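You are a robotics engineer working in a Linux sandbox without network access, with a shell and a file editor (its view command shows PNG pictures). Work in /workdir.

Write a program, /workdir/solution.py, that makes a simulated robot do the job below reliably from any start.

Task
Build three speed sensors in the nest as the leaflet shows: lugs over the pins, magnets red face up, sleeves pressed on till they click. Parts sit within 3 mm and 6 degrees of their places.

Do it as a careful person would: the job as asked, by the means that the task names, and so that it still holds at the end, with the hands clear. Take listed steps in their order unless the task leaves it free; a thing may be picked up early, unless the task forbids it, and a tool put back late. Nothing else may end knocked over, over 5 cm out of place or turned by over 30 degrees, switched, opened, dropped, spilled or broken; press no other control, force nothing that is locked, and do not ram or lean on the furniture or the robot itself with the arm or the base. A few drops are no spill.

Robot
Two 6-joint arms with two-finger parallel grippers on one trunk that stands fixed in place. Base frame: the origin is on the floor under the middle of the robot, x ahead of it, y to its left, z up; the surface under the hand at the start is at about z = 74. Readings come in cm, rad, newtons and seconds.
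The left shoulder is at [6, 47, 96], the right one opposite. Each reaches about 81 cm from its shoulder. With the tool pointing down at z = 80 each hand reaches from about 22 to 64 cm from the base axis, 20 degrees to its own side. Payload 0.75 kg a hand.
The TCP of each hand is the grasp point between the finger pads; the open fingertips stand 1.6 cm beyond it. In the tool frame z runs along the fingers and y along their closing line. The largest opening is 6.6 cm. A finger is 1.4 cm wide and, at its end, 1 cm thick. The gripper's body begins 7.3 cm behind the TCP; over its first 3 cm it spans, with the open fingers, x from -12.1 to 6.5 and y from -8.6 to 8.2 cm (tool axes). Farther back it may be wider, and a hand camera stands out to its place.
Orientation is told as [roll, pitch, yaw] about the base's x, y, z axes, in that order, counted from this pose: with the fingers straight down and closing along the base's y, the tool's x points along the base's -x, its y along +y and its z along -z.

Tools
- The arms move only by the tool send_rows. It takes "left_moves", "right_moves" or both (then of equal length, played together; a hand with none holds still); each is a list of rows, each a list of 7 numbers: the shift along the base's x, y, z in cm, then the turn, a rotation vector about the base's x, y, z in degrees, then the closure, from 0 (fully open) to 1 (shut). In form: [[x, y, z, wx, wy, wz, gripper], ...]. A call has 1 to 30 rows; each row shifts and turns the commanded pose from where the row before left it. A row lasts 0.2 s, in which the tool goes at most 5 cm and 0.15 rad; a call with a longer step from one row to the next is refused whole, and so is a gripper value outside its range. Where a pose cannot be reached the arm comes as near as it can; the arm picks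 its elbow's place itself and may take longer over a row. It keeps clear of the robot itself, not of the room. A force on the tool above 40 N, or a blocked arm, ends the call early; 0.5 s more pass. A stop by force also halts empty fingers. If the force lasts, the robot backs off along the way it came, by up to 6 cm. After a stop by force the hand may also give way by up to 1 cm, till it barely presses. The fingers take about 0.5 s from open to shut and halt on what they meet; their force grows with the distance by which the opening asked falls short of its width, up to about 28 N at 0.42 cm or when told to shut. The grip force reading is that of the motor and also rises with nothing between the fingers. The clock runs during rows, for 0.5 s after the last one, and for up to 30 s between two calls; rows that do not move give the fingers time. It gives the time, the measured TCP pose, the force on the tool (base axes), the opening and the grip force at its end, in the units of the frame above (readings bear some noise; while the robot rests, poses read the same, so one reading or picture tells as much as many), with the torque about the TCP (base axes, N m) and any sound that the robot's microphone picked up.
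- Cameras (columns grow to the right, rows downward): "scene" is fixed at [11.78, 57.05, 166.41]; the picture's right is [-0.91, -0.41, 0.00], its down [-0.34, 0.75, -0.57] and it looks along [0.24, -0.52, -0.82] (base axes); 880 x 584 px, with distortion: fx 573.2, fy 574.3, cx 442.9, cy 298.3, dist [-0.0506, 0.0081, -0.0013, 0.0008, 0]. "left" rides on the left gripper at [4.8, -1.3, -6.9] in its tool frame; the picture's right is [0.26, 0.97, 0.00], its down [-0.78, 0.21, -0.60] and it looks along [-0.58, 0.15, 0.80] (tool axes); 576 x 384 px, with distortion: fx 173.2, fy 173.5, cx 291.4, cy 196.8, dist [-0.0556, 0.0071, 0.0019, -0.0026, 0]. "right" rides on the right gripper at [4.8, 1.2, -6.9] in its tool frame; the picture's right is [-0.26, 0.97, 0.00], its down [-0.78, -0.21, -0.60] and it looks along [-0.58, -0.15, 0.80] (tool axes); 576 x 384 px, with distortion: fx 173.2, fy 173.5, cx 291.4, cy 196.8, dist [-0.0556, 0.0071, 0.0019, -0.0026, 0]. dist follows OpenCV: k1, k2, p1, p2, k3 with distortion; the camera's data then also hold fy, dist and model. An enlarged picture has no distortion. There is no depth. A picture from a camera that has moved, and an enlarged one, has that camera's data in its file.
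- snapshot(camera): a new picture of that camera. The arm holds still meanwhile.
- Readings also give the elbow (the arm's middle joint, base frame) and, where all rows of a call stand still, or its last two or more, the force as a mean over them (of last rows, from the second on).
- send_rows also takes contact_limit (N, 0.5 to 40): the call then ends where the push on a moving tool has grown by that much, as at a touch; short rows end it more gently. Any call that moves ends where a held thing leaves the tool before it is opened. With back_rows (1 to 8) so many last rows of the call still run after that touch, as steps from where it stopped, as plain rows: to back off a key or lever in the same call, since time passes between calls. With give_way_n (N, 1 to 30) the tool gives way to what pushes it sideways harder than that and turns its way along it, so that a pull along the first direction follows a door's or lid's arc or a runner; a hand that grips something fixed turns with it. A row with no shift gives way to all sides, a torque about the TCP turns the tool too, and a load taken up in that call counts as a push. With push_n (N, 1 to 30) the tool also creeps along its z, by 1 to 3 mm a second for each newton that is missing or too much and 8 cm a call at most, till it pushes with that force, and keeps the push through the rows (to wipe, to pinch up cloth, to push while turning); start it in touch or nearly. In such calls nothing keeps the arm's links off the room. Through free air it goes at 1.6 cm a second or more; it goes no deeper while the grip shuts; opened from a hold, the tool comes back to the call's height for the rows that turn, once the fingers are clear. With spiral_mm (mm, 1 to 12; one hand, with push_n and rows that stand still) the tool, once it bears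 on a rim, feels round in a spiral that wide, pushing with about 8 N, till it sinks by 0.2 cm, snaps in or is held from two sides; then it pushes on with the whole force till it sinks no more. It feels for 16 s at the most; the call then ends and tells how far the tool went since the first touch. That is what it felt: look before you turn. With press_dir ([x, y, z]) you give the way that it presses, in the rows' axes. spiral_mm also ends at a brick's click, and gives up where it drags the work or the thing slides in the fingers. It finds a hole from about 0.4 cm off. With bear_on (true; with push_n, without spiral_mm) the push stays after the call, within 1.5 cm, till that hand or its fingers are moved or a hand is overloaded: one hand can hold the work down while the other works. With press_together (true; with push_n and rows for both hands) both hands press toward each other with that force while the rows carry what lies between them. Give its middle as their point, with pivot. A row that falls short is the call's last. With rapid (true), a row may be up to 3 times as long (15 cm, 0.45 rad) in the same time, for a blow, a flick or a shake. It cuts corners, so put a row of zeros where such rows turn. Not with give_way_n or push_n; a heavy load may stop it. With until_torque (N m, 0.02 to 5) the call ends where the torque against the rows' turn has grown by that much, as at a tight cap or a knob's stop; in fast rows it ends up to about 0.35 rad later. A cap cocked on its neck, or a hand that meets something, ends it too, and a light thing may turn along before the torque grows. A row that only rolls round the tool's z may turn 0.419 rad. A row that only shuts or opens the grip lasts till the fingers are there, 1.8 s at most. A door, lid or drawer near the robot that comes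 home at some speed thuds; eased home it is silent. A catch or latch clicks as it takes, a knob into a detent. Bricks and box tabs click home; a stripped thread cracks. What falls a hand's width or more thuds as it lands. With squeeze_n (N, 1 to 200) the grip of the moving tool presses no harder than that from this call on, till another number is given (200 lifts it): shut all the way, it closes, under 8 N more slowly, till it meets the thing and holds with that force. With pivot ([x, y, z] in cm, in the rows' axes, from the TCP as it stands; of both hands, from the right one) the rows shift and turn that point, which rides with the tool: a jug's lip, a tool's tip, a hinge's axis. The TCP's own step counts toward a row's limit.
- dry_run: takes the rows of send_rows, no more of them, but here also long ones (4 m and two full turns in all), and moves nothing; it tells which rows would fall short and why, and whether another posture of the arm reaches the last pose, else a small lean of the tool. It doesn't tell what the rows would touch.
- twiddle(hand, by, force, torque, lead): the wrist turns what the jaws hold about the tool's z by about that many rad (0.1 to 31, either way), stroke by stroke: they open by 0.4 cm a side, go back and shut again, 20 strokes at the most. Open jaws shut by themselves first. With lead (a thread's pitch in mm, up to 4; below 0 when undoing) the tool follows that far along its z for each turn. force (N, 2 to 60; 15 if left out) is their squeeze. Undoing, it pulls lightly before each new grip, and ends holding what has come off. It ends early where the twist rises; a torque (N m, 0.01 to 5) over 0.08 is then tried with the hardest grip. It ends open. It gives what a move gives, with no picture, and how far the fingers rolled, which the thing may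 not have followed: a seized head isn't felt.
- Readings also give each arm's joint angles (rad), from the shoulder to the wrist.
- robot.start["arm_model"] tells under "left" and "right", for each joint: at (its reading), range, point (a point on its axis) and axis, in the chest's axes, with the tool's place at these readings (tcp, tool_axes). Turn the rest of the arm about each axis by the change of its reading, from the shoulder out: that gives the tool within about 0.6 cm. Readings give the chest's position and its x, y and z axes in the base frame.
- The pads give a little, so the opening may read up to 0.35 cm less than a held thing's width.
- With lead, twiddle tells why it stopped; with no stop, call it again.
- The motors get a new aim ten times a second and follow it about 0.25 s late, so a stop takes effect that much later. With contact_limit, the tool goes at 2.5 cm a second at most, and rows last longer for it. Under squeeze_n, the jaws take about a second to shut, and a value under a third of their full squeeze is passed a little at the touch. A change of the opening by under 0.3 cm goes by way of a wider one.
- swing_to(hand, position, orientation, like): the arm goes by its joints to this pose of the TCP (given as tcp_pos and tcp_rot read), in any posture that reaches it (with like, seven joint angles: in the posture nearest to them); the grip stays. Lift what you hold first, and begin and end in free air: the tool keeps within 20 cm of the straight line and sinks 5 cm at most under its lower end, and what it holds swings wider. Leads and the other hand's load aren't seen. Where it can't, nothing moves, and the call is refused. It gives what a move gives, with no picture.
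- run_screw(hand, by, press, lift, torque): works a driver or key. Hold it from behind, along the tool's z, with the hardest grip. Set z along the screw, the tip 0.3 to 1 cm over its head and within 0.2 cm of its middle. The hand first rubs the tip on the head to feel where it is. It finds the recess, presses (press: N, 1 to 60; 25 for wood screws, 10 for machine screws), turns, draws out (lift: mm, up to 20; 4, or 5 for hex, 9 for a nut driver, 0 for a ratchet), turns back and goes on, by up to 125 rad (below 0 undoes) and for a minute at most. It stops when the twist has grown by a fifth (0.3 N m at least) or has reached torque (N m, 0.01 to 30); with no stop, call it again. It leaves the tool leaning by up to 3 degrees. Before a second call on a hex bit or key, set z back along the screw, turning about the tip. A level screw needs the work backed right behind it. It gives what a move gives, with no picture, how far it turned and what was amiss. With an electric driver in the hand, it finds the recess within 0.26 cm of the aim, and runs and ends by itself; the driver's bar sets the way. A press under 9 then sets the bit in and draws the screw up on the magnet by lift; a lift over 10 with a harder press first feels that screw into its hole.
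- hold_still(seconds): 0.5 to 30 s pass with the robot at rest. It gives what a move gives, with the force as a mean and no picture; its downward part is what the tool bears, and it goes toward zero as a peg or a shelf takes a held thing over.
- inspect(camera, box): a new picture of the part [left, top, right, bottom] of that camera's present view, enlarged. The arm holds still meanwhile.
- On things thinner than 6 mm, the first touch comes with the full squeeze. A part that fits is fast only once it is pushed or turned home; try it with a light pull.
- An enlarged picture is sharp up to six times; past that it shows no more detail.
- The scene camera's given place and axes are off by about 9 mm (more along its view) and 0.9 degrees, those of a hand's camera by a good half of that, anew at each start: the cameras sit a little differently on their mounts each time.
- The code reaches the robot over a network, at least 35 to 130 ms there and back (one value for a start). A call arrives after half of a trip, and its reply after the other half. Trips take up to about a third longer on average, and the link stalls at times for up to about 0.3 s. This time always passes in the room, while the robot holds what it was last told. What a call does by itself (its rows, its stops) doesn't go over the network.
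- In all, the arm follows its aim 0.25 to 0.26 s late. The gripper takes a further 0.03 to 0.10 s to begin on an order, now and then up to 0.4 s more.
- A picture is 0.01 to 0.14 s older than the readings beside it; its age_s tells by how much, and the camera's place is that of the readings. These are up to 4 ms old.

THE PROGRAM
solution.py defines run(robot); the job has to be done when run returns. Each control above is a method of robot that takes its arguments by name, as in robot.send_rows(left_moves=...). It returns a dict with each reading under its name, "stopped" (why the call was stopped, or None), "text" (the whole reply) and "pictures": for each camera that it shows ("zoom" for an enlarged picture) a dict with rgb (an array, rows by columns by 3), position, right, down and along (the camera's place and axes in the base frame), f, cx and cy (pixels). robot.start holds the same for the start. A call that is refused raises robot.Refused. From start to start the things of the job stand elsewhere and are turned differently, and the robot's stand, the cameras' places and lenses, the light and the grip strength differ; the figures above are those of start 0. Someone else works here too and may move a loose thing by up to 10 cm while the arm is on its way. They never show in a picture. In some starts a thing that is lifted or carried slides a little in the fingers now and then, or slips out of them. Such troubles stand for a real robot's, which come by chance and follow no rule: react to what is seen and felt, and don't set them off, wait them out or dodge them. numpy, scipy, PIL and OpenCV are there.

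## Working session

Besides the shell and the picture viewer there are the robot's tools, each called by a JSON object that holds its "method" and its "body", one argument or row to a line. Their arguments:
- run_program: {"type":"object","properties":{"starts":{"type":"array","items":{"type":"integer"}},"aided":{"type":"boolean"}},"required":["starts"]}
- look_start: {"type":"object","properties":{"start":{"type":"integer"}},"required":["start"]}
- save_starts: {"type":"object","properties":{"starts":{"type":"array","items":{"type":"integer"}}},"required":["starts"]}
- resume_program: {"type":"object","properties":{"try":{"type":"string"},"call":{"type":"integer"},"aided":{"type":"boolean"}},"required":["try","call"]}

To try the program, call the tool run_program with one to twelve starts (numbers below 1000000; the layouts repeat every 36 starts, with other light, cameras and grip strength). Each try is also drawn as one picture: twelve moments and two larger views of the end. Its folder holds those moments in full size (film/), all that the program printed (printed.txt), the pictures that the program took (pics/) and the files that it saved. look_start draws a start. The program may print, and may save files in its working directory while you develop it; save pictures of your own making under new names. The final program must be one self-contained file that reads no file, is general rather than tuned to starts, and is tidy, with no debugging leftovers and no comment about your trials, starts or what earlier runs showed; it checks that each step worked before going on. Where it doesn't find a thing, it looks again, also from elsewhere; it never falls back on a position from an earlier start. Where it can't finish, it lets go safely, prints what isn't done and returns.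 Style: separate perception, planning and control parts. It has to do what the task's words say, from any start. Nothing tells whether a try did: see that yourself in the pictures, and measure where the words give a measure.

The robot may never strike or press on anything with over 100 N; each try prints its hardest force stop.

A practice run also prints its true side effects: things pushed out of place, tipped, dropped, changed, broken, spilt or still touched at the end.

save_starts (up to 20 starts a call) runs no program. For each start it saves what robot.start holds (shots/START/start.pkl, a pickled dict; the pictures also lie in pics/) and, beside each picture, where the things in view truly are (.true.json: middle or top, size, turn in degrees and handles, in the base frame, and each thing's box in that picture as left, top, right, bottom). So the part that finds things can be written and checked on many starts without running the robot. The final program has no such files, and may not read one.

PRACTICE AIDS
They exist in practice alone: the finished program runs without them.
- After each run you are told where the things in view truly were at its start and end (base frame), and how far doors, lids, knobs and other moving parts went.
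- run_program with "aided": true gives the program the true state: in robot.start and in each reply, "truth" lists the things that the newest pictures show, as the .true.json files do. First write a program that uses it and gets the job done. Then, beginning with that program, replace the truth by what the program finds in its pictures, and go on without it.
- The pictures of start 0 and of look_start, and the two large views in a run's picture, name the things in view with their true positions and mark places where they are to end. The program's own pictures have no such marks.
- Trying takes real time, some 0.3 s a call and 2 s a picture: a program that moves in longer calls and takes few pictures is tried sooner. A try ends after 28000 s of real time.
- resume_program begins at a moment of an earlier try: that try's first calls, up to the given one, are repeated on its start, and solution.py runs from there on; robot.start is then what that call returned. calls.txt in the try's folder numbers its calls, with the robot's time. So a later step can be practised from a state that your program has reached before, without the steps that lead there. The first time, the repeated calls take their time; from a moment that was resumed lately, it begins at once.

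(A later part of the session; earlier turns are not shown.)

View /tmp/m.png

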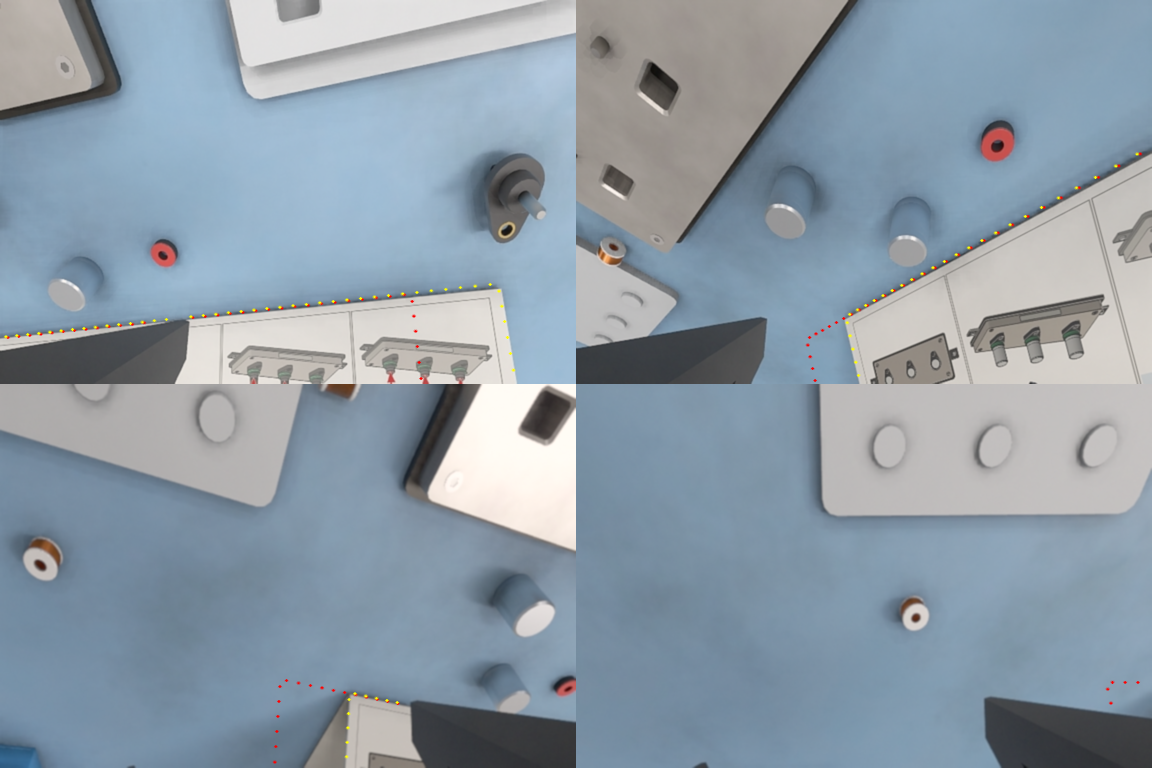

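```bash
cd /workdir && ls && wc -l src/*.py && cat src/f_perception.py
```

```text
dev
lg
mk.py
mont.py
pics
runs
shots
solution.py
src
start0
   114 src/a_geom.py
    94 src/b_kin.py
   114 src/c_solid.py
   188 src/d_models.py
   241 src/e_vision.py
   318 src/f_perception.py
   330 src/g_planning.py
   235 src/h_control.py
   592 src/i_job.py
  2226 total


# ======================================================================================
# PERCEPTION: the robot's own errors, the fixtures and the parts
# ======================================================================================

@dataclass(eq=False)
class Thing:
    """Something that stands on the bench; parts have a kind."""
    solid: Solid
    T: np.ndarray
    kind: Kind = None

    @property
    def middle(self):
        return apply(self.T, self.solid.middle)


def white_balance(rgb):
    """Gains that give the table, the background of this picture, its usual blue."""
    logs = np.log(np.asarray(rgb, float)[::4, ::4].reshape(-1, 3) + 8)
    logs = logs[logs.max(1) > np.percentile(logs.max(1), 70) - 0.5]
    blueness = logs[:, 2] - logs[:, 0]
    table = logs[(blueness >= np.percentile(blueness, 50)) & (blueness <= np.percentile(blueness, 85))]
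    cast = np.median(table - table[:, 1:2], 0) - [-0.22, 0, 0.16]
    return np.exp(-np.clip(cast, -0.15, 0.15)).astype(np.float32)


def fit_mount(picture, opening, mount):
    """The camera's true place on the hand, from a picture of the fingers; None if in doubt."""
    poses = [shifted(inv(mount), dz * UP) for dz in np.arange(-1.2, 1.3, 0.3)]
    view, fingers = View(picture, np.eye(4)), fingers_solid(opening)
    fits = [hunt([view], fingers, [T], 1.2, 0.1, 1, (1.0, 0.012)) for T in poses]
    best = max(fits, key=lambda fit: fit.edges)
    best = refine([view], fingers, best.T, (6, 4, 3, 2), (1.0, 0.012))
    return inv(best.T) if best.edges > 0.8 else None


def fit_nest(view, guess, radius):
    """The nest in one picture, near a guess; None if in doubt."""
    turns, lifts = grid(np.arange(-9, 10, 3) * DEG, (-1.5, 0, 1.5)) if radius > 3 else (np.zeros(1), np.zeros(1))
    poses = pose(spin(2, turns) @ guess[:3, :3], guess[:3, 3] + lifts[:, None] * UP)
    fit = hunt([view], NEST, poses, radius, 0.4, 3, (2, 0.1))
    return fit.T if fit.edges > 0.62 and fit.count > 170 else None


def fit_calibrations(sightings):
    """The calibrations and the level nest that best explain the sightings.

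    sightings: for each side, a list of (joint readings, the nest in the tool's frame).
    """
    sides = [side for side in sightings if sightings[side]]
    data = [[np.array(column) for column in zip(*sightings[side])] for side in sides]
    first = forward(SHOULDERS[sides[0]], data[0][0][0]) @ data[0][1][0]

    def unpack(x):
        nest = pose(spin(2, 0.05 * x[2]), [*(first[:2, 3] + 5 * x[:2]), NEST_TOP])
        return nest, [Calibration(SHOULDERS[side], values)
                      for side, values in zip(sides, x[3:].reshape(len(sides), -1))]

    def misfits(x):
        nest, calibrations = unpack(x)
        gaps = [difference(c.tool(q) @ seen, nest) for c, (q, seen) in zip(calibrations, data)]
        return np.r_[(np.vstack(gaps) / [0.07, 0.07, 0.07, 0.003, 0.003, 0.002]).ravel(), x]

    x = least_squares(misfits, np.zeros(3 + len(sides) * len(Calibration.USUAL)), max_nfev=5).x
    nest, calibrations = unpack(least_squares(misfits, x, loss="soft_l1", f_scale=2, max_nfev=5).x)
    return nest, dict(zip(sides, calibrations))


def fit_leaflet(views):
    """The leaflet, by its pale sheet and the blue table round its foot; None if in doubt."""
    x, y, turn = grid(np.arange(50, 82, 1.0), np.arange(-24, 25, 1.5), np.arange(-24, 25, 3) * DEG)
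    poses = pose(spin(2, turn), np.c_[x, y, np.full(len(x), TABLE)]).astype(np.float32)
    score = np.zeros(len(poses))
    for view in views:
        small = cv2.resize(view.image, None, fx=0.25, fy=0.25, interpolation=cv2.INTER_AREA)
        shares = colour_shares(small, view.bright)
        paper = (shares["pale"] - shares["blue"]).astype(np.float32)
        for name, sign in (("pale", 1), ("blue", -1)):
            local = view.local(apply(poses, LEAFLET.marks[name][::2]))
            u = view.pixels(local)
            shown = (u > 0).all(-1) & (u < view.size).all(-1) & (local[..., 2] > 1)
            score += sign * (sample(paper, (u - 1.5) / 4) * shown).sum(1)
    fit = refine(views, LEAFLET, poses[score.argmax()].astype(float), (24, 16, 10, 6, 4, 3),
                 (2, 2, 0.3, 0.005, 0.02, 0.08), 0.3)
    return levelled(fit.T, TABLE) if fit.colour > 0.7 and fit.count > 30 else None


class Mosaic:
    """Pictures of the table, laid side by side on one grid."""
    CELL, CORNER, SHAPE, SPAN = 0.4, np.array([-12.0, -96.0]), (290, 480), 60

    def __init__(self, views):
        self.views, self.tiles = views, []
        for view in views:
            middle = np.round((view.target[:2] - self.CORNER) / self.CELL).astype(int)
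            middle = np.clip(middle, self.SPAN, np.array(self.SHAPE) - self.SPAN - 1)
            plane = pose(None, [*self.place(middle)[:2], TABLE + 0.6])
            window = tuple(slice(m - self.SPAN, m + self.SPAN + 1) for m in middle)
            self.tiles.append((Sheet(view, plane, [(self.SPAN - 0.5) * self.CELL] * 2, self.CELL), window))

    @classmethod
    def cells(cls, places):
        return tuple(np.round((places[..., :2] - cls.CORNER) / cls.CELL).astype(int).T)

    @classmethod
    def place(cls, cell):
        xy = cls.CORNER + cls.CELL * np.asarray(cell)
        return np.concatenate([xy, np.full(xy.shape[:-1] + (1,), TABLE)], -1)

    @classmethod
    def places(cls):
        return cls.place(np.stack(np.indices(cls.SHAPE), -1))

    def merged(self, layer):
        """The greatest value, cell by cell, that `layer` gives for any sheet."""
        total = np.zeros(self.SHAPE, np.float32)
        for sheet, window in self.tiles:
            total[window] = np.maximum(total[window], layer(sheet) * sheet.valid)
        return total

    def mean(self, layer, size):
        return cv2.blur(layer, (round(size / self.CELL) | 1,) * 2)

    def outside(self, sheet, things, whole=True, margin=0.8):
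        """1 where a sheet shows none of the things or, if not `whole`, none of their edges."""
        covered = np.zeros(sheet.valid.shape, np.uint8)
        for thing in things:
            points = apply(thing.T, thing.solid.creases[:, :3])
            if thing.kind is None:
                points = np.vstack([points - np.minimum(drop, points[:, 2:] - TABLE) * UP for drop in (0, 1, 2, 30)])
            cells = np.round(sheet.cells(points) + sheet.middle).astype(np.int32)
            if whole:
                cv2.fillConvexPoly(covered, cv2.convexHull(cells[:, ::-1].copy()), 1)
            else:
                covered[tuple(cells[((cells >= 0) & (cells < len(covered))).all(1)].T)] = 1
        return 1 - cv2.dilate(covered, disc(round(margin / self.CELL))).astype(np.float32)

    def table(self, nest):
        """1 on the top of the table that bears the nest."""
        near = np.abs(apply(inv(nest.T), self.places())[..., 1]) < TABLE_WIDTH / 2 - 1
        bare = (near & (self.merged(lambda sheet: sheet.colours["blue"]) > 0.6)).astype(np.uint8)
        count, labels, stats, _ = cv2.connectedComponentsWithStats(cv2.erode(bare, disc(1)))
        pieces = [k for k in range(1, count) if stats[k, 4] > 300]
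        top = np.zeros(self.SHAPE, np.uint8)
        if pieces:
            cv2.fillConvexPoly(top, cv2.convexHull(cv2.findNonZero(np.isin(labels, pieces).astype(np.uint8))), 1)
        return top

    def boards(self, known, table):
        """The kit boards: pale plates on the table that are none of the known things."""
        pale = self.merged(lambda sheet: sheet.colours["pale"] * self.outside(sheet, known)) * table
        plates, found, spent = self.mean(pale, 15), {}, []
        while len(found) < len(BOARDS) and len(spent) < 4:
            share, place = self.peak(plates, spent, 14)
            if share < 0.4:
                break
            spent.append(place)
            views = sorted(self.views, key=lambda view: norm(view.target - place))[:3]
            poses = pose(spin(2, np.arange(-28, 29, 4) * DEG), place)
            fits = {solid: hunt(views, solid, poses, 4, 0.4, 2, (2, 2, 0.2, 0.01, 0.01, 0.1), slack=0.15)
                    for solid in BOARDS if solid not in found}
            solid = max(fits, key=lambda s: fits[s].merit)
            if fits[solid].merit > 0.4:
                found[solid] = Thing(solid, levelled(fits[solid].T, TABLE))
        return list(found.values())

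    def unseen(self):
        return 1 - self.merged(lambda sheet: 1)

    def hints(self, plates, solids, region):
        """How strongly each cell of a region hints at an unknown part, given the plates on which
        parts may lie and the other known things."""
        total = np.zeros(self.SHAPE, np.float32)
        for sheet, window in self.tiles:
            colours = sheet.colours
            odd = self.outside(sheet, plates, False, 1.2) * (2 * np.abs(sheet.field) + colours["dark"]) \
                + self.outside(sheet, plates) * (1 - colours["blue"]) \
                + 3 * (colours["red"] + colours["green"] + colours["copper"])
            odd = (odd * self.outside(sheet, solids) * sheet.valid * region[window]).astype(np.float32)
            total[window] = np.maximum(total[window], self.mean(odd, 2.4) - self.mean(odd, 12))
        return total

    def rims(self):
        """Finer sheets at the height of a standing sleeve's top, each with how well its cells are ringed by one."""
        way = np.tensordot([1, 1j], np.indices((17, 17)) - 8, 1) * self.CELL / 2
        rim = np.exp(-0.5 * ((np.abs(way) - 1.17) / 0.1) ** 2)
        kernel, found = -rim / rim.sum() * np.exp(-2j * np.angle(way)), []
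        for tile, _ in self.tiles:
            sheet = Sheet(tile.view, shifted(tile.plane, 3.3 * UP), [(self.SPAN - 0.25) * self.CELL] * 2, self.CELL / 2)
            real, imaginary = (cv2.filter2D(np.float32(part(sheet.field)), -1, part(kernel))
                               for part in (np.real, np.imag))
            found.append((sheet, (real - imaginary) * sheet.valid))
        return found

    def sleeve_hints(self, solids):
        """How strongly each cell hints at a standing sleeve, which mirrors whatever is round it."""
        total = np.zeros(self.SHAPE, np.float32)
        for (sheet, ringed), (_, window) in zip(self.rims, self.tiles):
            ringed = cv2.dilate(ringed * self.outside(sheet, solids), disc(1))[::2, ::2]
            total[window] = np.maximum(total[window], 5 * (ringed - 0.4))
        return total

    def peak(self, layer, spent, radius):
        """The highest value of a layer and its place, leaving out the surroundings of spent places."""
        layer = layer.copy()
        for place in spent:
            cell = np.round((place[:2] - self.CORNER) / self.CELL).astype(int)
            cv2.circle(layer, (int(cell[1]), int(cell[0])), round(radius / self.CELL), 0, -1)
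        cell = np.unravel_index(layer.argmax(), self.SHAPE)
        return layer[cell], self.place(cell)


def attitudes(kind, upright):
    """Axes that a part may have: standing, or tilted and lying in every direction."""
    turns = np.arange(0, 360, 15) * DEG
    if upright:
        R = spin(2, turns[:1] if kind.round else turns)
        return R if kind.reversible or not kind.round else np.vstack([R, R @ spin(0, np.pi)])
    if kind.round:
        turn, tilt = grid(turns, np.array([25, 55, 90]) * DEG)
        return spin(2, turn) @ spin(1, tilt)
    turn, tilt, roll = grid(turns, np.array([25, 50, 75, 105]) * DEG, turns[::2])
    on_flanks = [spin(2, turns) @ head_on_flank(side) for side in (1, -1)]
    return np.vstack([spin(2, turn) @ spin(1, tilt) @ spin(2, roll), *on_flanks])


def identify(views, place, floors, kinds):
    """The part that close pictures show near a place, standing on one of the floors; or None."""
    sheets = [Sheet(view, pose(None, [*place[:2], floors[0] + 0.8]), (2.5, 2.5), 0.15) for view in views]
    area = {name: min(sheet.colours[name].sum() for sheet in sheets[:2]) * 0.15 ** 2 for name in sheets[0].colours}
    hinted = {HEAD: area["dark"] > 2, RING: area["green"] > 0.3, MAGNET: area["red"] + area["dark"] > 0.3,
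              COIL: area["copper"] > 0.02 or area["pale"] > 0.5, SLEEVE: True}
    best = (Fit(None), None)
    for upright in (True, False):
        for kind in (kind for kind in kinds if hinted[kind]):
            poses = [kind.solid.resting(R, place, floor) for R in attitudes(kind, upright)
                     for floor in (floors if upright else floors[:1])]
            fit = hunt(views, kind.solid, poses, 2.4, 0.18, 4 if upright else 8)
            best = max(best, (polished(views, kind, fit), kind), key=lambda pair: pair[0].merit)
        if best[0].merit > 0.6:
            break
    return best


def polished(views, kind, fit):
    """The best of some further fits. A head looks much the same turned over, so that is tried too."""
    fits, turn = [fit], np.eye(4) if kind.round else pose(spin(0, np.pi), 0.9 * UP)
    for _ in range(2 if kind.round else 3):
        fits.append(hunt(views, kind.solid, [fits[-1].T @ turn], 0.5, 0.18, 1))
    return max(fits, key=lambda fit: fit.merit)


def credible(kind, fit):
    """Whether a fit is to be believed. A part with no colour to go by needs more, above all if it seems to lean."""
    leaning = 0.17 < abs(fit.T[2, 2]) < 0.97
    return fit.merit > (0.42 if kind.solid.marks else 0.67 if leaning else 0.55)


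def righted(kind, T):
    """A part's pose with its axis exactly vertical if it is nearly so."""
    tilt = between(T[:3, 2], UP * np.sign(T[2, 2]))
    return turned(T, tilt, apply(T, kind.solid.middle)) if norm(tilt) < 4 * DEG else T


def track(views, thing, radius, spread):
    """The fit of a thing close to where it is thought to be."""
    if thing.solid.radius < 6:
        return hunt(views, thing.solid, [thing.T], radius, 0.1, 1, spread)
    wide = radius * views[0].scale(views[0].target)
    return refine(views, thing.solid, thing.T, [max(wide * share, 2) for share in (1, 0.6, 0.35, 0.2, 0.1, 0)], spread)


def fit_held(view, kind, tool, held, opening):
    """The fit of a part between the fingers, or None; it may have slid, or turned about the line of the grip."""
    T, grip, axes = tool @ held, apply(tool, FINGERTIP), view.T[:3, :3]

    def worth(fit):
        gripped = kind.solid.distance(apply(inv(fit.T) @ tool, pad_points(opening))).min(1).max() < 0.2
        return (gripped and fit.count > 88) * fit.edges * (0.8 + 0.2 * fit.colour)

    fit = hunt([view], kind.solid, [T], 0.3, 0.07, 1, (0.3, 0.05), axes)
    if worth(fit) < 0.6:
        poses = [shifted(turned(T, tool[:3, 1] * a * DEG, grip), tool[:3, 2] * d)
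                 for a in (0, -10, 10, -22, 22, -38, 38, -60, 60, -85, 85) for d in (-0.3, 0, 0.4)]
        poses += [shifted(T, -drop * UP) for drop in np.arange(1, 3.1, 0.4)]
        moved = hunt([view], kind.solid, poses, 0.7, 0.09, 10, (0.4, 0.15), axes, worth=worth)
        fit = moved if worth(moved) > worth(fit) + 0.05 else fit
    if kind.round:
        fit.T = pose(rot(between(T[:3, 2], fit.T[:3, 2])) @ T[:3, :3], fit.T[:3, 3])
    return fit if worth(fit) > 0.33 else None


def fit_station(view, station, stack):
    """The fit of the head in a station, behind the parts that have been put on it."""
    solid = functools.reduce(lambda both, kind: both.behind(kind.solid, kind.seat), stack[1:], HEAD.solid)
    return track([view], Thing(solid, station), 0.8, (0.5, 0.5, 0.15, 0.004, 0.004, 0.05))


def fit_top(view, head, stack):
    """The fit of the top part of a stack, at any height on the head's axis, or else cocked on it."""
    *below, top = stack

    def hidden(height):
        return functools.reduce(lambda both, kind: both.behind(kind.solid, kind.seat - height), below, top.solid)

    fits = [refine([view], hidden(z), head @ pose(None, z * UP), (5, 3, 2), (0.03, 0.03, 0.2, 0.03, 0.03, 0.01))
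            for z in np.arange(top.seat, top.mouth + 0.3, 0.25)]
    best = max(fits, key=lambda fit: fit.merit)
    if best.merit < 0.55:
        height = top.mouth - 0.35
        poses = [head @ pose(rot(tilt * DEG * direction(way)), height * UP)
                 for tilt in (10, 20, 32) for way in np.arange(0, 360, 30) * DEG]
        cocked = hunt([view], hidden(height), poses, 0.7, 0.1, 6, (0.4, 0.15), view.T[:3, :3])
        best = cocked if cocked.merit > best.merit + 0.1 else best
    return best
```

```bash
cd /workdir && cat src/i_job.py
```

```text
# ======================================================================================
# THE JOB
# ======================================================================================

class GiveUp(Exception):
    """The job cannot go on."""


class Bench:
    """What is known of the things on the table."""

    def __init__(self):
        self.nest, self.leaflet, self.boards, self.loose = None, None, [], []
        self.built, self.table = [[] for _ in POCKETS], None
        self.failed_grasps, self.used_spots = [], []

    def station(self, index):
        return self.nest.T @ pose(None, POCKETS[index] * EY)

    def stack(self, index, kinds):
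        return [Thing(kind.solid, self.station(index) @ pose(None, kind.seat * UP), kind) for kind in kinds]

    def plates(self):
        return [thing for thing in (self.nest, *self.boards) if thing]

    def solids(self, *without):
        """All but the plates, leaving out some loose parts or the stacks of some stations."""
        stacks = [self.stack(index, kinds) for index, kinds in enumerate(self.built) if index not in without]
        things = itertools.chain([self.leaflet], self.loose, *stacks)
        return [thing for thing in things if thing not in (None, *without)]

    def terrain(self, *without):
        return Terrain(self.plates() + self.solids(*without))

    def outlook(self, *without):
        """The terrain as it would be with the sensors built."""
        sensors = [thing for index in range(len(POCKETS)) for thing in self.stack(index, (HEAD, SLEEVE))]
        return Terrain(self.plates() + self.solids(*without) + sensors)

    def waiting(self, kind):
        """The stations that lack a kind of part."""
        return [index for index, kinds in enumerate(self.built) if kind not in kinds]

    def next_kind(self):
        return next((kind for kind in KINDS if self.waiting(kind)), None)

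    def parts(self, kind):
        return [thing for thing in self.loose if thing.kind is kind]

    def lacking(self):
        return [kind for kind in KINDS if len(self.parts(kind)) < len(self.waiting(kind))]

    def add(self, part):
        self.loose = [thing for thing in self.loose if norm(thing.middle - part.middle) > 1.2] + [part]

    def spots(self, terrain):
        """Free places on the table between the arms, each with a cost for lack of room and for earlier use."""
        x, y = grid(np.arange(22, 58, 1.0), np.arange(-36, 36.5, 1.0))
        places = np.c_[x, y, np.full(len(x), TABLE)]
        free = cv2.distanceTransform((terrain.layers[0] < TABLE + 0.1).astype(np.uint8), cv2.DIST_L2, 5)
        inland = cv2.distanceTransform(self.table, cv2.DIST_L2, 5)[Mosaic.cells(places)] * Mosaic.CELL
        room = np.minimum(free[terrain.cells(places)] * terrain.CELL, inland)
        merit, spots = np.minimum(room, 5) - 0.03 * np.abs(y) - 0.02 * x - 99 * (room < 2.6), []
        while len(spots) < 12 and merit.max() > -9:
            best = merit.argmax()
            uses = sum(norm((used - places[best])[:2]) < 3 for used in self.used_spots)
            spots.append((places[best], 0.5 * max(4.5 - room[best], 0) + 0.7 * uses))
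            merit[np.linalg.norm(places - places[best], axis=1) < 6] = -99
        return spots

    def recheck(self, view, without):
        """Brings the neighbours of what a view is aimed at into line with that view."""
        for thing in self.plates() + self.loose:
            if thing is not without and thing.solid.distance(apply(inv(thing.T), view.target)) < 5:
                fit = track([view], thing, 0.25 if thing is self.nest else 0.6, (0.4, 0.4, 0.02, 0.002, 0.002, 0.02))
                if fit.merit > 0.4 and fit.count > 25:
                    thing.T = fit.T


class Scout:
    """Moves the hands about in free air, and finds things with their cameras."""

    def __init__(self, robot):
        self.arms = [Arm(robot, side) for side in SHOULDERS]
        self.bench, self.active = Bench(), None

    def park(self, arm):
        home = pose(tool_axes(0.0), [31, arm.shoulder[1], 102])
        arm.travel(route(arm, self.bench.terrain(), home))
        self.active = None

    def bring(self, arm, tool, terrain=None):
        """Takes a hand to a pose above the parts, the other hand being out of the way."""
        if self.active not in (None, arm):
            self.park(self.active)
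        self.active = arm
        arm.travel(route(arm, terrain or self.bench.terrain(), tool))

    def look(self, point, distance, slant, half, others=(), terrain=None):
        """A view of a point, by whichever hand is better placed; None if neither can see it."""
        terrain, options = terrain or self.bench.terrain(), []
        for arm in self.arms:
            tool, cost = best_viewpoint(arm, terrain, point, distance, slant, others)
            options.append((cost + 0.03 * norm(point - arm.shoulder) + 0.5 * (arm is not self.active), arm, tool))
        _, arm, tool = min(options, key=lambda option: option[0])
        if tool is None:
            return None
        self.bring(arm, tool, terrain)
        arm.open(FULL_OPENING)
        return arm.view(point, half)

    def check_cameras(self):
        for arm in self.arms:
            self.park(arm)
        for arm in self.arms:
            for attempt in range(6):
                if attempt:
                    arm.glide(shifted(arm.tool, [2, -0.04 * arm.shoulder[1], -2]))
                arm.open(FULL_OPENING - 0.8 * (attempt % 3))
                picture = arm.enlarge(FINGERTIP - 0.5 * UP, 4.1)
                mount = fit_mount(picture, arm.width, arm.mount)
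                if mount is not None:
                    arm.mount, arm.gains = mount, white_balance(picture["rgb"])
                    break
            else:
                raise GiveUp(f"the {arm.side} camera does not make out its own fingers")
            arm.open(FULL_OPENING)

    def find_nest(self):
        views = []
        for x, y in [(44, 0), (44, -10), (44, 10), (52, 0), (36, 0), (44, -20), (44, 20)] * 2:
            point = np.array([x, y, NEST_TOP])
            views.append(self.look(point, 32, 0.3, 15, views[-3:]))
            T = views[-1] and fit_nest(views[-1], pose(None, point), 11)
            if T is not None:
                self.bench.nest = Thing(NEST, levelled(T, NEST_TOP))
                return
        raise GiveUp("the nest is nowhere to be seen")

    def calibrate(self):
        """Learns both arms' errors from many views of the nest."""
        sightings, nest = {side: [] for side in SHOULDERS}, self.bench.nest
        for arm in sorted(self.arms, key=lambda arm: arm is not self.active):
            seen, tried = sightings[arm.side], [arm.q]
            while len(seen) < 12 and len(tried) <= 30:
                terrain, point = self.bench.terrain(), apply(nest.T, [-0.8, 0, 0])
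                self.bring(arm, novel_viewpoint(arm, terrain, point, tried), terrain)
                view = arm.view(point, 11)
                tried.append(arm.q)
                T = fit_nest(view, nest.T, 6 if len(seen) < 6 else 2.5)
                if T is not None:
                    seen.append((arm.q, arm.mount @ inv(view.T) @ T))
                    if len(seen) in (1, 3, 6, 12) or len(tried) > 20:
                        nest.T, calibrations = fit_calibrations(sightings)
                        for each in self.arms:
                            each.calibration = calibrations.get(each.side, each.calibration)
            if len(seen) < 6:
                raise GiveUp(f"the {arm.side} camera does not make out the nest")

    def overview(self, points, slant):
        terrain = self.bench.terrain()
        views = (self.look(np.array([x, y, TABLE]), 30, slant, 13, terrain=terrain) for x, y in points)
        return [view for view in views if view]

    def survey(self, shift=0.0, slant=0.0):
        """Looks over the whole table for the fixtures and the parts."""
        bench, side = self.bench, self.active.shoulder[1] / 47 if self.active else 1
        rows = [(x, side * y + shift) for k, y in enumerate((46, 28, 10, -8, -26, -44))
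                for x in (31, 47, 63)[::(-1) ** k]]
        views, spent = self.overview(rows, slant), []
        for y in (0, 18, -18, 9, -9, None):
            T = fit_leaflet([view for view in views if view.target[0] > 55 and abs(view.target[1]) < 36])
            if T is not None:
                bench.leaflet = Thing(LEAFLET, T)
            if bench.leaflet or y is None:
                break
            views += self.overview([(66, y)], 0.7)
        for _ in range(8):
            mosaic = Mosaic(views)
            bench.table = mosaic.table(bench.nest)
            share, place = mosaic.peak(mosaic.mean(mosaic.unseen() * (self.region() > 0), 2), spent, 8)
            if share < 0.5:
                break
            spent.append(place)
            views += self.overview([place[:2]], slant)
        found = mosaic.boards([thing for thing in (bench.nest, bench.leaflet) if thing], bench.table)
        bench.boards = found + [old for old in bench.boards if all(old.solid is not new.solid for new in found)]
        self.examine(mosaic, 40)

    def region(self):
        """For each cell of the table, how easily a hand reaches it, from 0 to 1."""
        places = Mosaic.places()
        reach = np.min([np.linalg.norm((places - shoulder)[..., :2], axis=-1) for shoulder in SHOULDERS.values()], 0)
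        region = cv2.erode(self.bench.table, disc(2)) * (reach < 72) * ramp(reach, 78, 60)
        if self.bench.leaflet:
            local = apply(inv(self.bench.leaflet.T), places)
            region *= (local[..., 0] < 0) | (np.abs(local[..., 1]) > 22)
        return region.astype(np.float32)

    def examine(self, mosaic, tries):
        """Takes a close look at what a mosaic hints at, clear and near hints first, till no part is lacking."""
        bench, region, spent = self.bench, self.region(), []
        while bench.lacking() and len(spent) < tries:
            hints = mosaic.hints(bench.plates(), bench.solids(), region > 0)
            if SLEEVE in bench.lacking():
                hints = np.maximum(hints, mosaic.sleeve_hints(bench.solids()))
            hints *= region
            away = np.linalg.norm(Mosaic.places() - (self.active or self.arms[0]).tool[:3, 3], axis=-1)
            summits = (hints > 0.2) & (hints == cv2.dilate(hints, disc(4)))
            worth, place = mosaic.peak(summits * np.minimum(hints, 0.9) / (1 + away / 300), spent, 2.2)
            if worth == 0:
                break
            spent.append(place)
            self.identify(place)

    def identify(self, place):
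        bench, views, terrain = self.bench, [], self.bench.terrain()
        floors = Terrain(bench.plates()).floors(place)
        point, kinds = np.r_[place[:2], floors[0] + 1], [kind for kind in KINDS if bench.waiting(kind)]
        for count in (2, 3):
            while len(views) < count:
                views.append(self.look(point, 19, 0.45, 4.6, views, terrain))
                if views[-1] is None:
                    return
            fit, kind = identify(views, point, floors, kinds)
            if fit.merit > 0.6 or fit.merit < 0.25:
                break
            point = apply(fit.T, kind.solid.middle)
        if kind and credible(kind, fit):
            part = Thing(kind.solid, righted(kind, fit.T), kind)
            if -1.8 < terrain.gap(part) < 0.8:
                bench.add(part)

    def search_near(self, place):
        """Looks for lacking parts round the place where one was last seen."""
        if self.bench.lacking():
            x, y = place[:2]
            self.examine(Mosaic(self.overview([(x - 4, y - 6), (x + 4, y + 6)], 0.2)), 6)

    def search(self, kind):
        """Looks over the whole table from other viewpoints, as long as a kind of part is lacking."""
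        for shift, slant in ((-6, 0.35), (3, 0.6), (-3, 0.2)):
            if kind in self.bench.lacking():
                self.survey(shift, slant)

    def gauge(self, index):
        """The pose of the top part of a station, and how far that is above its seat; None if it is not there."""
        bench, views = self.bench, []
        station, stack = bench.station(index), bench.built[index]
        for slant in (0.65, 0.5, 0.8):
            views.append(self.look(apply(station, [-0.5, 0, 2.4]), 17, slant, 4.2, views))
            if views[-1] is None:
                break
            head = fit_station(views[-1], station, stack)
            fit = fit_top(views[-1], head.T, stack) if stack[1:] else head
            if head.merit > 0.3 and fit.merit > 0.42:
                return fit.T, fit.T[2, 3] - (head.T if stack[1:] else station)[2, 3] - stack[-1].seat
        return None


class Job:
    """Builds the sensors, one kind of part after the other."""
    SEATED = 0.2        # how far above its seat a part may seem to be

    def __init__(self, robot):
        self.scout, self.setbacks = Scout(robot), (Setback, robot.Refused)
        self.arms, self.bench = self.scout.arms, self.scout.bench
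        self.unchecked, self.snapped, self.last_seen, self.carried = set(), set(), None, None

    def prepare(self):
        for step in (self.scout.check_cameras, self.scout.find_nest, self.scout.calibrate, self.scout.survey):
            if not any(self.attempt(step) for _ in range(3)):
                raise GiveUp("the arms cannot move freely")

    def build(self):
        steps = 0
        while self.unchecked or self.bench.next_kind():
            steps += 1
            if steps > 90:
                raise GiveUp("there have been too many setbacks")
            self.attempt(self.advance)

    def check(self):
        """Looks at all sensors once more, and mends what is amiss."""
        self.unchecked.update(range(len(POCKETS)))
        self.build()

    def finish(self):
        if self.scout.active and not any(self.attempt(self.scout.park, self.scout.active) for _ in range(3)):
            print("The hand could not be taken clear of the work.")
        for index, stack in enumerate(self.bench.built):
            lacking = [kind.name for kind in KINDS if kind not in stack]
            if lacking:
                print(f"Sensor {index + 1} lacks its {', '.join(lacking)}.")
            else:
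                print(f"Sensor {index + 1} is {'not checked' if index in self.unchecked else 'built'}.")

    def attempt(self, step, *arguments):
        """Takes a step, beginning with empty hands in free air; tells whether it went without a setback."""
        try:
            self.clear_hand()
            step(*arguments)
        except self.setbacks as setback:
            print("Setback:", setback)
            return False
        return True

    def clear_hand(self):
        arm = self.scout.active
        if arm and arm.grip is not None:
            part, index, held = self.carried
            arm.rise()
            stop = self.detour(part, index).postponed().best_stop(arm, held, arm.grip + GRIP_ROOM)
            self.put_down(arm, part.kind, held, stop[0] if stop else part.T)
        elif arm:
            if not arm.opening:
                arm.open(arm.width + GRIP_ROOM)
            arm.rise()

    def advance(self):
        """Checks a station that has been worked on, or else takes the next part one step on."""
        if self.unchecked:
            index = min(self.unchecked)
            self.review(index)
            return self.unchecked.remove(index)
        kind, place, self.last_seen = self.bench.next_kind(), self.last_seen, None
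        if place is not None:
            self.scout.search_near(place)
        self.scout.search(kind)
        if not self.bench.parts(kind):
            raise GiveUp(f"a {kind.name} is nowhere to be seen")
        early = self.hemmed_in() if kind is HEAD else None
        self.move(*(self.clearance(early) if early else self.choose(kind)))

    def review(self, index):
        """Presses home a station's top part if it stands proud, and strikes off what is not in its place."""
        stack, presses = self.bench.built[index], 0
        while stack:
            T, lift = self.scout.gauge(index) or (None, np.inf)
            if lift < self.SEATED and (stack[-1] is not SLEEVE or index in self.snapped or presses):
                return
            if presses < 2 and lift < stack[-1].mouth - stack[-1].seat - 0.4:
                presses += 1
                self.press(index, lift, T[:3, 2])
                continue
            kind, self.last_seen = stack.pop(), self.bench.station(index)[:3, 3]
            print(f"Sensor {index + 1}: the {kind.name} is not in its place.")
            if T is not None:
                return self.bench.add(Thing(kind.solid, T, kind))

    def choose(self, kind):
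        """The next part, its station and its journey."""
        bench = self.bench
        parts, stations = bench.parts(kind), bench.waiting(kind)
        journeys = {index: self.journey(kind, index, bench.terrain(index)) for index in stations}
        costs = {}
        for part in parts:
            terrain = bench.terrain(part)
            for index in stations:
                costs[part, index] = min(journeys[index].best_grasp(terrain, terrain.settled(part)).cost, 12)
        count = min(len(parts), len(stations))
        pairings = [list(zip(some, places)) for some in itertools.combinations(parts, count)
                    for places in itertools.permutations(stations, count)]
        part, index = min(min(pairings, key=lambda pairs: sum(map(costs.get, pairs))), key=costs.get)
        if costs[part, index] < 5:
            return part, index, journeys[index]
        journey = self.detour(part, index)
        obstacle = self.obstacle(part, journey)
        return self.clearance(obstacle) if obstacle else (part, index, journey)

    def journey(self, kind, index, terrain, stopovers=()):
        stops = [*seats(kind, self.bench.station(index), terrain), *stopovers]
        return Journey(self.arms, kind, stops, self.bench.failed_grasps)

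    def detour(self, part, index):
        """A part's journey with the choice of rests on the table."""
        bench, outlook = self.bench, self.bench.outlook(part)
        journey = self.journey(part.kind, index, bench.terrain(part, index), rests(part, bench.spots(outlook), outlook))
        return journey if part.kind is bench.next_kind() else journey.postponed()

    def clearance(self, part):
        """The part, a station and a journey for getting that part out of its present place."""
        index = min(self.bench.waiting(part.kind), key=lambda k: norm(self.bench.station(k)[:3, 3] - part.middle))
        return part, index, self.detour(part, index)

    def hemmed_in(self):
        """A part that is much easier to grip now than it will be when its turn comes, if there is one."""
        bench = self.bench
        for part in bench.loose:
            if part.kind is not HEAD and norm(part.middle - bench.nest.T[:3, 3]) < 24:
                gone = [other for other in bench.loose if KINDS.index(other.kind) < KINDS.index(part.kind)]
                later = grip_cost(self.arms, bench.outlook(part, *gone), part)
                if later > 6 and grip_cost(self.arms, bench.terrain(part), part) < later - 2:
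                    return part
        return None

    def obstacle(self, part, journey):
        """A loose part that can be gripped and keeps the fingers from the given one, if there is one."""
        bench = self.bench

        def cost(*without):
            terrain = bench.terrain(part, *without)
            return journey.best_grasp(terrain, terrain.settled(part)).cost

        if np.isinf(cost()):
            for other in sorted(bench.loose, key=lambda other: norm(other.middle - part.middle))[1:5]:
                if bench.waiting(other.kind) and np.isfinite(cost(other)) \
                        and np.isfinite(grip_cost(self.arms, bench.terrain(other), other)):
                    return other
        return None

    def move(self, part, index, journey):
        """Takes a part one step on: into its seat, or to a rest from which that can be reached."""
        try:
            arm, held = self.pick(part, index, journey)
            for aside in (0, 0, 1, 2, 3):
                opening = arm.grip + GRIP_ROOM
                stop = journey.best_stop(arm, held, opening) or self.detour(part, index).best_stop(arm, held, opening)
                T, is_seat = stop or (part.T, False)
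                if not is_seat:
                    return self.put_down(arm, part.kind, held, T)
                on_station = inv(self.bench.station(index)) @ T
                on_station[:2, 3] = 0.08 * bool(aside) * direction(aside * 120 * DEG)[:2]
                if self.insert(arm, part.kind, held, on_station, index):
                    return
                held = self.carried[2]
            self.unchecked.add(index)
            raise Setback(f"the {part.kind.name} does not go in")
        except Lost:
            self.last_seen = self.scout.active.tool[:3, 3]
            near = norm((self.last_seen - self.bench.station(index)[:3, 3])[:2]) < 3.5
            if near and part.kind is self.bench.next_kind() and index in self.bench.waiting(part.kind):
                self.enter(part.kind, index)
            raise

    def enter(self, kind, index):
        """Notes that a part may now be in its seat."""
        self.bench.built[index].append(kind)
        self.unchecked.add(index)

    def confirm(self, part, views):
        fit = track(views, part, 1.0, (0.5, 0.5, 0.15, 0.03, 0.03, 0.2))
        if fit.merit < 0.33 or refine(views[-1:], part.solid, fit.T, (6, 3, 2), (0.1, 0.01)).merit < 0.2:
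            self.bench.loose.remove(part)
            raise Setback(f"a {part.kind.name} is not where it was seen")
        part.T = righted(part.kind, fit.T)

    def pick(self, part, index, journey):
        """Grips and lifts a part; gives the arm and the part's pose in the tool's frame."""
        bench, self.last_seen = self.bench, part.middle
        terrain = bench.terrain(part)
        grasp = journey.best_grasp(terrain, terrain.settled(part))
        if not np.isfinite(grasp.cost):
            bench.loose.remove(part)
            raise Setback(f"no grip on a {part.kind.name} leads to its place")
        arm = grasp.arm
        self.scout.bring(arm, peek(arm, terrain, part.T @ grasp.tool, part))
        views = [arm.view(part.middle, 4.5)]
        self.confirm(part, views)
        bench.recheck(views[0], part)
        terrain = bench.terrain(part)
        grasp = journey.best_grasp(terrain, terrain.settled(part), grasp)
        if not np.isfinite(grasp.cost):
            raise Setback("there is no room for the fingers")
        arm.open(grasp.diameter + GRIP_ROOM)
        bench.failed_grasps.append(part.T @ grasp.tool)     # till it has proved good
        self.scout.bring(arm, hover_over(arm, part.T @ grasp.tool))
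        arm.glide(shifted(part.T @ grasp.tool, 3.4 * UP))
        self.confirm(part, views + [arm.view(part.middle, part.solid.radius + 0.8)])
        T = terrain.settled(part)
        bench.loose.remove(part)
        if arm.line_up(T @ grasp.tool, 0.15) > 0.35:
            raise Setback(f"the fingers do not get to the {part.kind.name}")
        arm.close()
        if not -0.5 < arm.width - grasp.diameter < 0.45:
            arm.open(max(arm.width + 0.6, grasp.diameter + GRIP_ROOM))
            raise Setback(f"the fingers did not close on the {part.kind.name}")
        bench.failed_grasps.pop()
        self.carry(arm, part, index, inv(arm.tool) @ T)
        if part.kind.round and part.middle[2] > NEST_TOP + 1.3:
            arm.pull_free()
        arm.rise()
        return arm, self.in_hand(arm)

    def carry(self, arm, part, index, held):
        self.carried = part, index, held
        arm.grip, arm.load = arm.width, apply(held, part.solid.creases[::5, :3])

    def in_hand(self, arm):
        """Where the carried part now sits in the tool's frame, as the hand's camera sees it."""
        part, index, held = self.carried
        margin = 0.4 if abs(arm.width - arm.grip) < 0.4 else 2.5
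        view = arm.view(apply(arm.tool @ held, part.solid.middle), part.solid.radius + margin, of_load=True)
        fit = fit_held(view, part.kind, view.T @ inv(arm.mount), held, arm.width)
        if fit:
            self.carry(arm, part, index, arm.mount @ inv(view.T) @ fit.T)
        return self.carried[2]

    def let_go(self, arm):
        arm.bear(0)
        arm.open(arm.width + GRIP_ROOM)
        self.last_seen = None

    def put_down(self, arm, kind, held, T):
        self.scout.bring(arm, hover_over(arm, T @ inv(held)))
        held = self.in_hand(arm)
        tool = T @ inv(held)
        with contextlib.suppress(Blocked):
            arm.line_up(shifted(tool, 0.35 * UP), 0.5)
        arm.lower(shifted(tool, -0.4 * UP), clear=0.6, patience=0.4)
        self.bench.add(Thing(kind.solid, arm.tool @ held, kind))
        self.bench.used_spots.append(apply(T, kind.solid.middle))
        self.let_go(arm)

    def find_station(self, arm, index, tool):
        """Takes a hand over a station, turned as in `tool`, and finds the pose of the station's
        pocket or, once that is in, of its head."""
        bench = self.bench
        station, stack, terrain = bench.station(index), bench.built[index], bench.terrain()
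        self.scout.bring(arm, peek(arm, terrain, tool, Thing(HEAD.solid, station)), terrain)
        view = arm.view(apply(station, [-0.8, 0, 1.2 if stack else 0]), 3.6 if stack else 5.0)
        if stack:
            fit = fit_station(view, station, stack)
        else:
            fit = track([view], bench.nest, 0.8, (0.5, 0.5, 0.15, 0.004, 0.004, 0.02))
        if fit.merit < 0.3:
            self.unchecked.add(index)
            raise Setback(f"sensor {index + 1} does not look as it should")
        return fit.T if stack else fit.T @ pose(None, POCKETS[index] * EY)

    def insert(self, arm, kind, planned, on_station, index):
        """Lowers the carried part into its seat and lets go; tells whether it went in."""
        seat, mouth = self.bench.station(index) @ on_station, kind.mouth - kind.seat
        station = self.find_station(arm, index, seat @ inv(planned))
        held = self.in_hand(arm)
        if angle(held[:3, 2], planned[:3, 2]) > 4 * DEG:
            return False
        tool = station @ on_station @ inv(held)
        front = apply(held, kind.solid.middle[2] * UP) - kind.solid.half[2] * tool[2, :3]
        if arm.line_up(shifted(tool, (mouth + 0.25) * UP), 0.12, front) > 0.25:
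            return False
        arm.snapped = False
        arm.ease_in(tool, mouth, front, lambda: angle(self.in_hand(arm)[:3, 2], held[:3, 2]) < 5 * DEG)
        now = self.in_hand(arm) if arm.offset(tool, front)[2] > self.SEATED else held
        *aside, lift = apply(arm.tool @ now - tool @ held, kind.solid.middle)
        cocked = lift > 0.3 and angle(now[:3, 2], held[:3, 2]) > 8 * DEG
        astray = cocked or norm(aside) > 0.4 or lift > mouth - 0.5
        if astray and not arm.snapped and abs(arm.width - arm.grip) < 0.4:
            if kind.round and lift < mouth - 0.2:
                arm.pull_free()
            arm.rise()
            return False
        self.enter(kind, index)
        if kind is SLEEVE:
            self.snap(arm, index, 8)
        self.let_go(arm)
        return True

    def snap(self, arm, index, force):
        arm.push_till_snap(force)
        if arm.snapped:
            self.snapped.add(index)

    def press(self, index, lift, axis):
        """Pushes the top part of a station home with the fingertips."""
        bench = self.bench
        kind, station = bench.built[index][-1], bench.station(index)
        height, opening = kind.face
        point = apply(station, (kind.seat + height) * UP)
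        arm, tool = best_press(self.arms, bench.terrain(index), point, opening, axis)
        self.scout.bring(arm, hover_over(arm, tool))
        arm.open(opening)
        tool = self.find_station(arm, index, tool) @ inv(station) @ tool
        arm.line_up(shifted(tool, (lift + 0.5) * UP), 0.15)
        arm.snapped = False
        arm.ease_in(tool, lift + 0.2, FINGERTIP)
        if kind is SLEEVE:
            self.snap(arm, index, 24)
        arm.rise()


def run(robot):
    job = Job(robot)
    try:
        job.prepare()
        job.build()
        job.check()
    except Exception as reason:     # whatever it is, the hands are still emptied and taken clear
        print("Not finished:", reason)
    job.finish()
```

```bash
cd /workdir && cat dev/v8.py dev/v11.py dev/ed.py mk.py; ls runs | tail -30
```

```text
exec(open('/workdir/dev/pv.py').read().split("if __name__")[0])
import os
def surveys(run):
    V,F,S,P=pics(run);groups=[];last=-9
    for i,d in enumerate(V):
        if d['by']=='look' and d['target'][2]==74:
            if i!=last+1: groups.append([])
            groups[-1].append(d);last=i
    return [g for g in groups if len(g)>10]
def setup(run,g,drop):
    ns=sorted(int(x[5:-4]) for x in os.listdir(f'/workdir/runs/{run}') if x.startswith('state'))
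    job=state(run,max([n for n in ns if n<=g[0]['call']] or ns[:1]));b=job.bench;m=Mosaic([view_of(run,d) for d in g]);b.table=m.table(b.nest)
    b.loose=[t for t in b.loose if min(norm(t.middle[:2]-p) for p in drop)>1.5 and abs(t.middle[1])<60]
    sc=Scout.__new__(Scout);sc.bench=b;return b,m,sc.region()
if __name__=='__main__':
  ims=[]
  for run,drop in (('032_start20',[(42.3,-16.8)]),('032_start25',[(48.1,-21.5),(30.9,-18.6)])):
    for g in surveys(run):
        b,m,reg=setup(run,g,np.array(drop));h=m.hints(b.plates(),b.solids(),reg>0)*reg
        s=(h>0.2)&(h==cv2.dilate(h,disc(4)));pl=Mosaic.places()
        vals=[h[np.linalg.norm(pl[...,:2]-p,axis=-1)<2].max() for p in drop]
        print(run,g[0]['call'],'summits',s.sum(),'true',np.round(vals,2),'rank',[(h[s]>v).sum() for v in vals],np.sort(h[s])[::-1][:12].round(2))
        im=(np.clip(h/0.6,0,1)*255).astype(np.uint8)[...,None].repeat(3,2);im[...,2]=np.maximum(im[...,2],60*(reg>0))
        for p in drop: c=Mosaic.cells(np.array(p));cv2.circle(im,(int(c[1]),int(c[0])),7,(255,0,0),1)
        ims.append(cv2.resize(im[70:240,80:400],None,fx=2,fy=2))
  sheet(ims,2)
exec(open('/workdir/dev/v8.py').read().split("if __name__=='__main__':\n  ims")[0])
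run='032_start20';ims=[]
for g in surveys(run)[:3]:
    vs=[view_of(run,d) for d in g[:18] if d['target'][0]>55 and abs(d['target'][1])<36]
    for y in (15.26,9.08):
        T=pose(spin(2,-0.015),[70.2,y,74]);f=refine(vs,LEAFLET,T,(24,16,10,6,4,3),(2,2,0.3,0.005,0.02,0.08),0.3)
        print(g[0]['call'],[int(v.target[1]) for v in vs],y,f.T[:2,3],round(f.edges,2),round(f.colour,2),f.count)
    if g[0]['call']==319: ims=[draw(v,LEAFLET,pose(spin(2,-0.015),[70.2,15.26,74]),im=draw(v,LEAFLET,pose(spin(2,-0.015),[70.2,9.08,74]),col=(255,0,0))) for v in vs]
sheet(ims,2)
def sub(p,*pairs):
    p='/workdir/'+p;s=open(p).read()
    for a,b in pairs:
        assert s.count(a)==1,(p,a,s.count(a));s=s.replace(a,b)
    open(p,'w').write(s)
def span(p,a,b,new):
    p='/workdir/'+p;s=open(p).read();assert s.count(a)==1,(a,s.count(a));i=s.index(a);j=s.index(b,i) if b else len(s);open(p,'w').write(s[:i]+new+s[j:])
#!/usr/bin/env python3
"""mk.py final | dev [try call] [extra.py]"""
import glob,sys
s=''.join(open(f).read() for f in sorted(glob.glob('/workdir/src/*.py')))
a=sys.argv[1:]
if a[0]!='final':
    extra=[x for x in a[1:] if x.endswith('.py')];a=[x for x in a if x not in extra]
    s+=f'\nRESUME={(a[1],int(a[2])) if len(a)>2 else None}\n'+open('/workdir/dev/hooks.py').read()+''.join(open(x).read() for x in extra)
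compile(s,'solution.py','exec');open('/workdir/solution.py','w').write(s)
027_start11
027_start38
027_start39
027_start51
027_start8
028_start37
028_start47
028_start49
028_start50
028_start54
028_start55
029_start0
030_start40
030_start45
030_start48
030_start75
030_start83
030_start91
031_start111
031_start119
031_start76
031_start79
031_start81
031_start86
032_start20
032_start21
032_start22
032_start23
032_start24
032_start25
```

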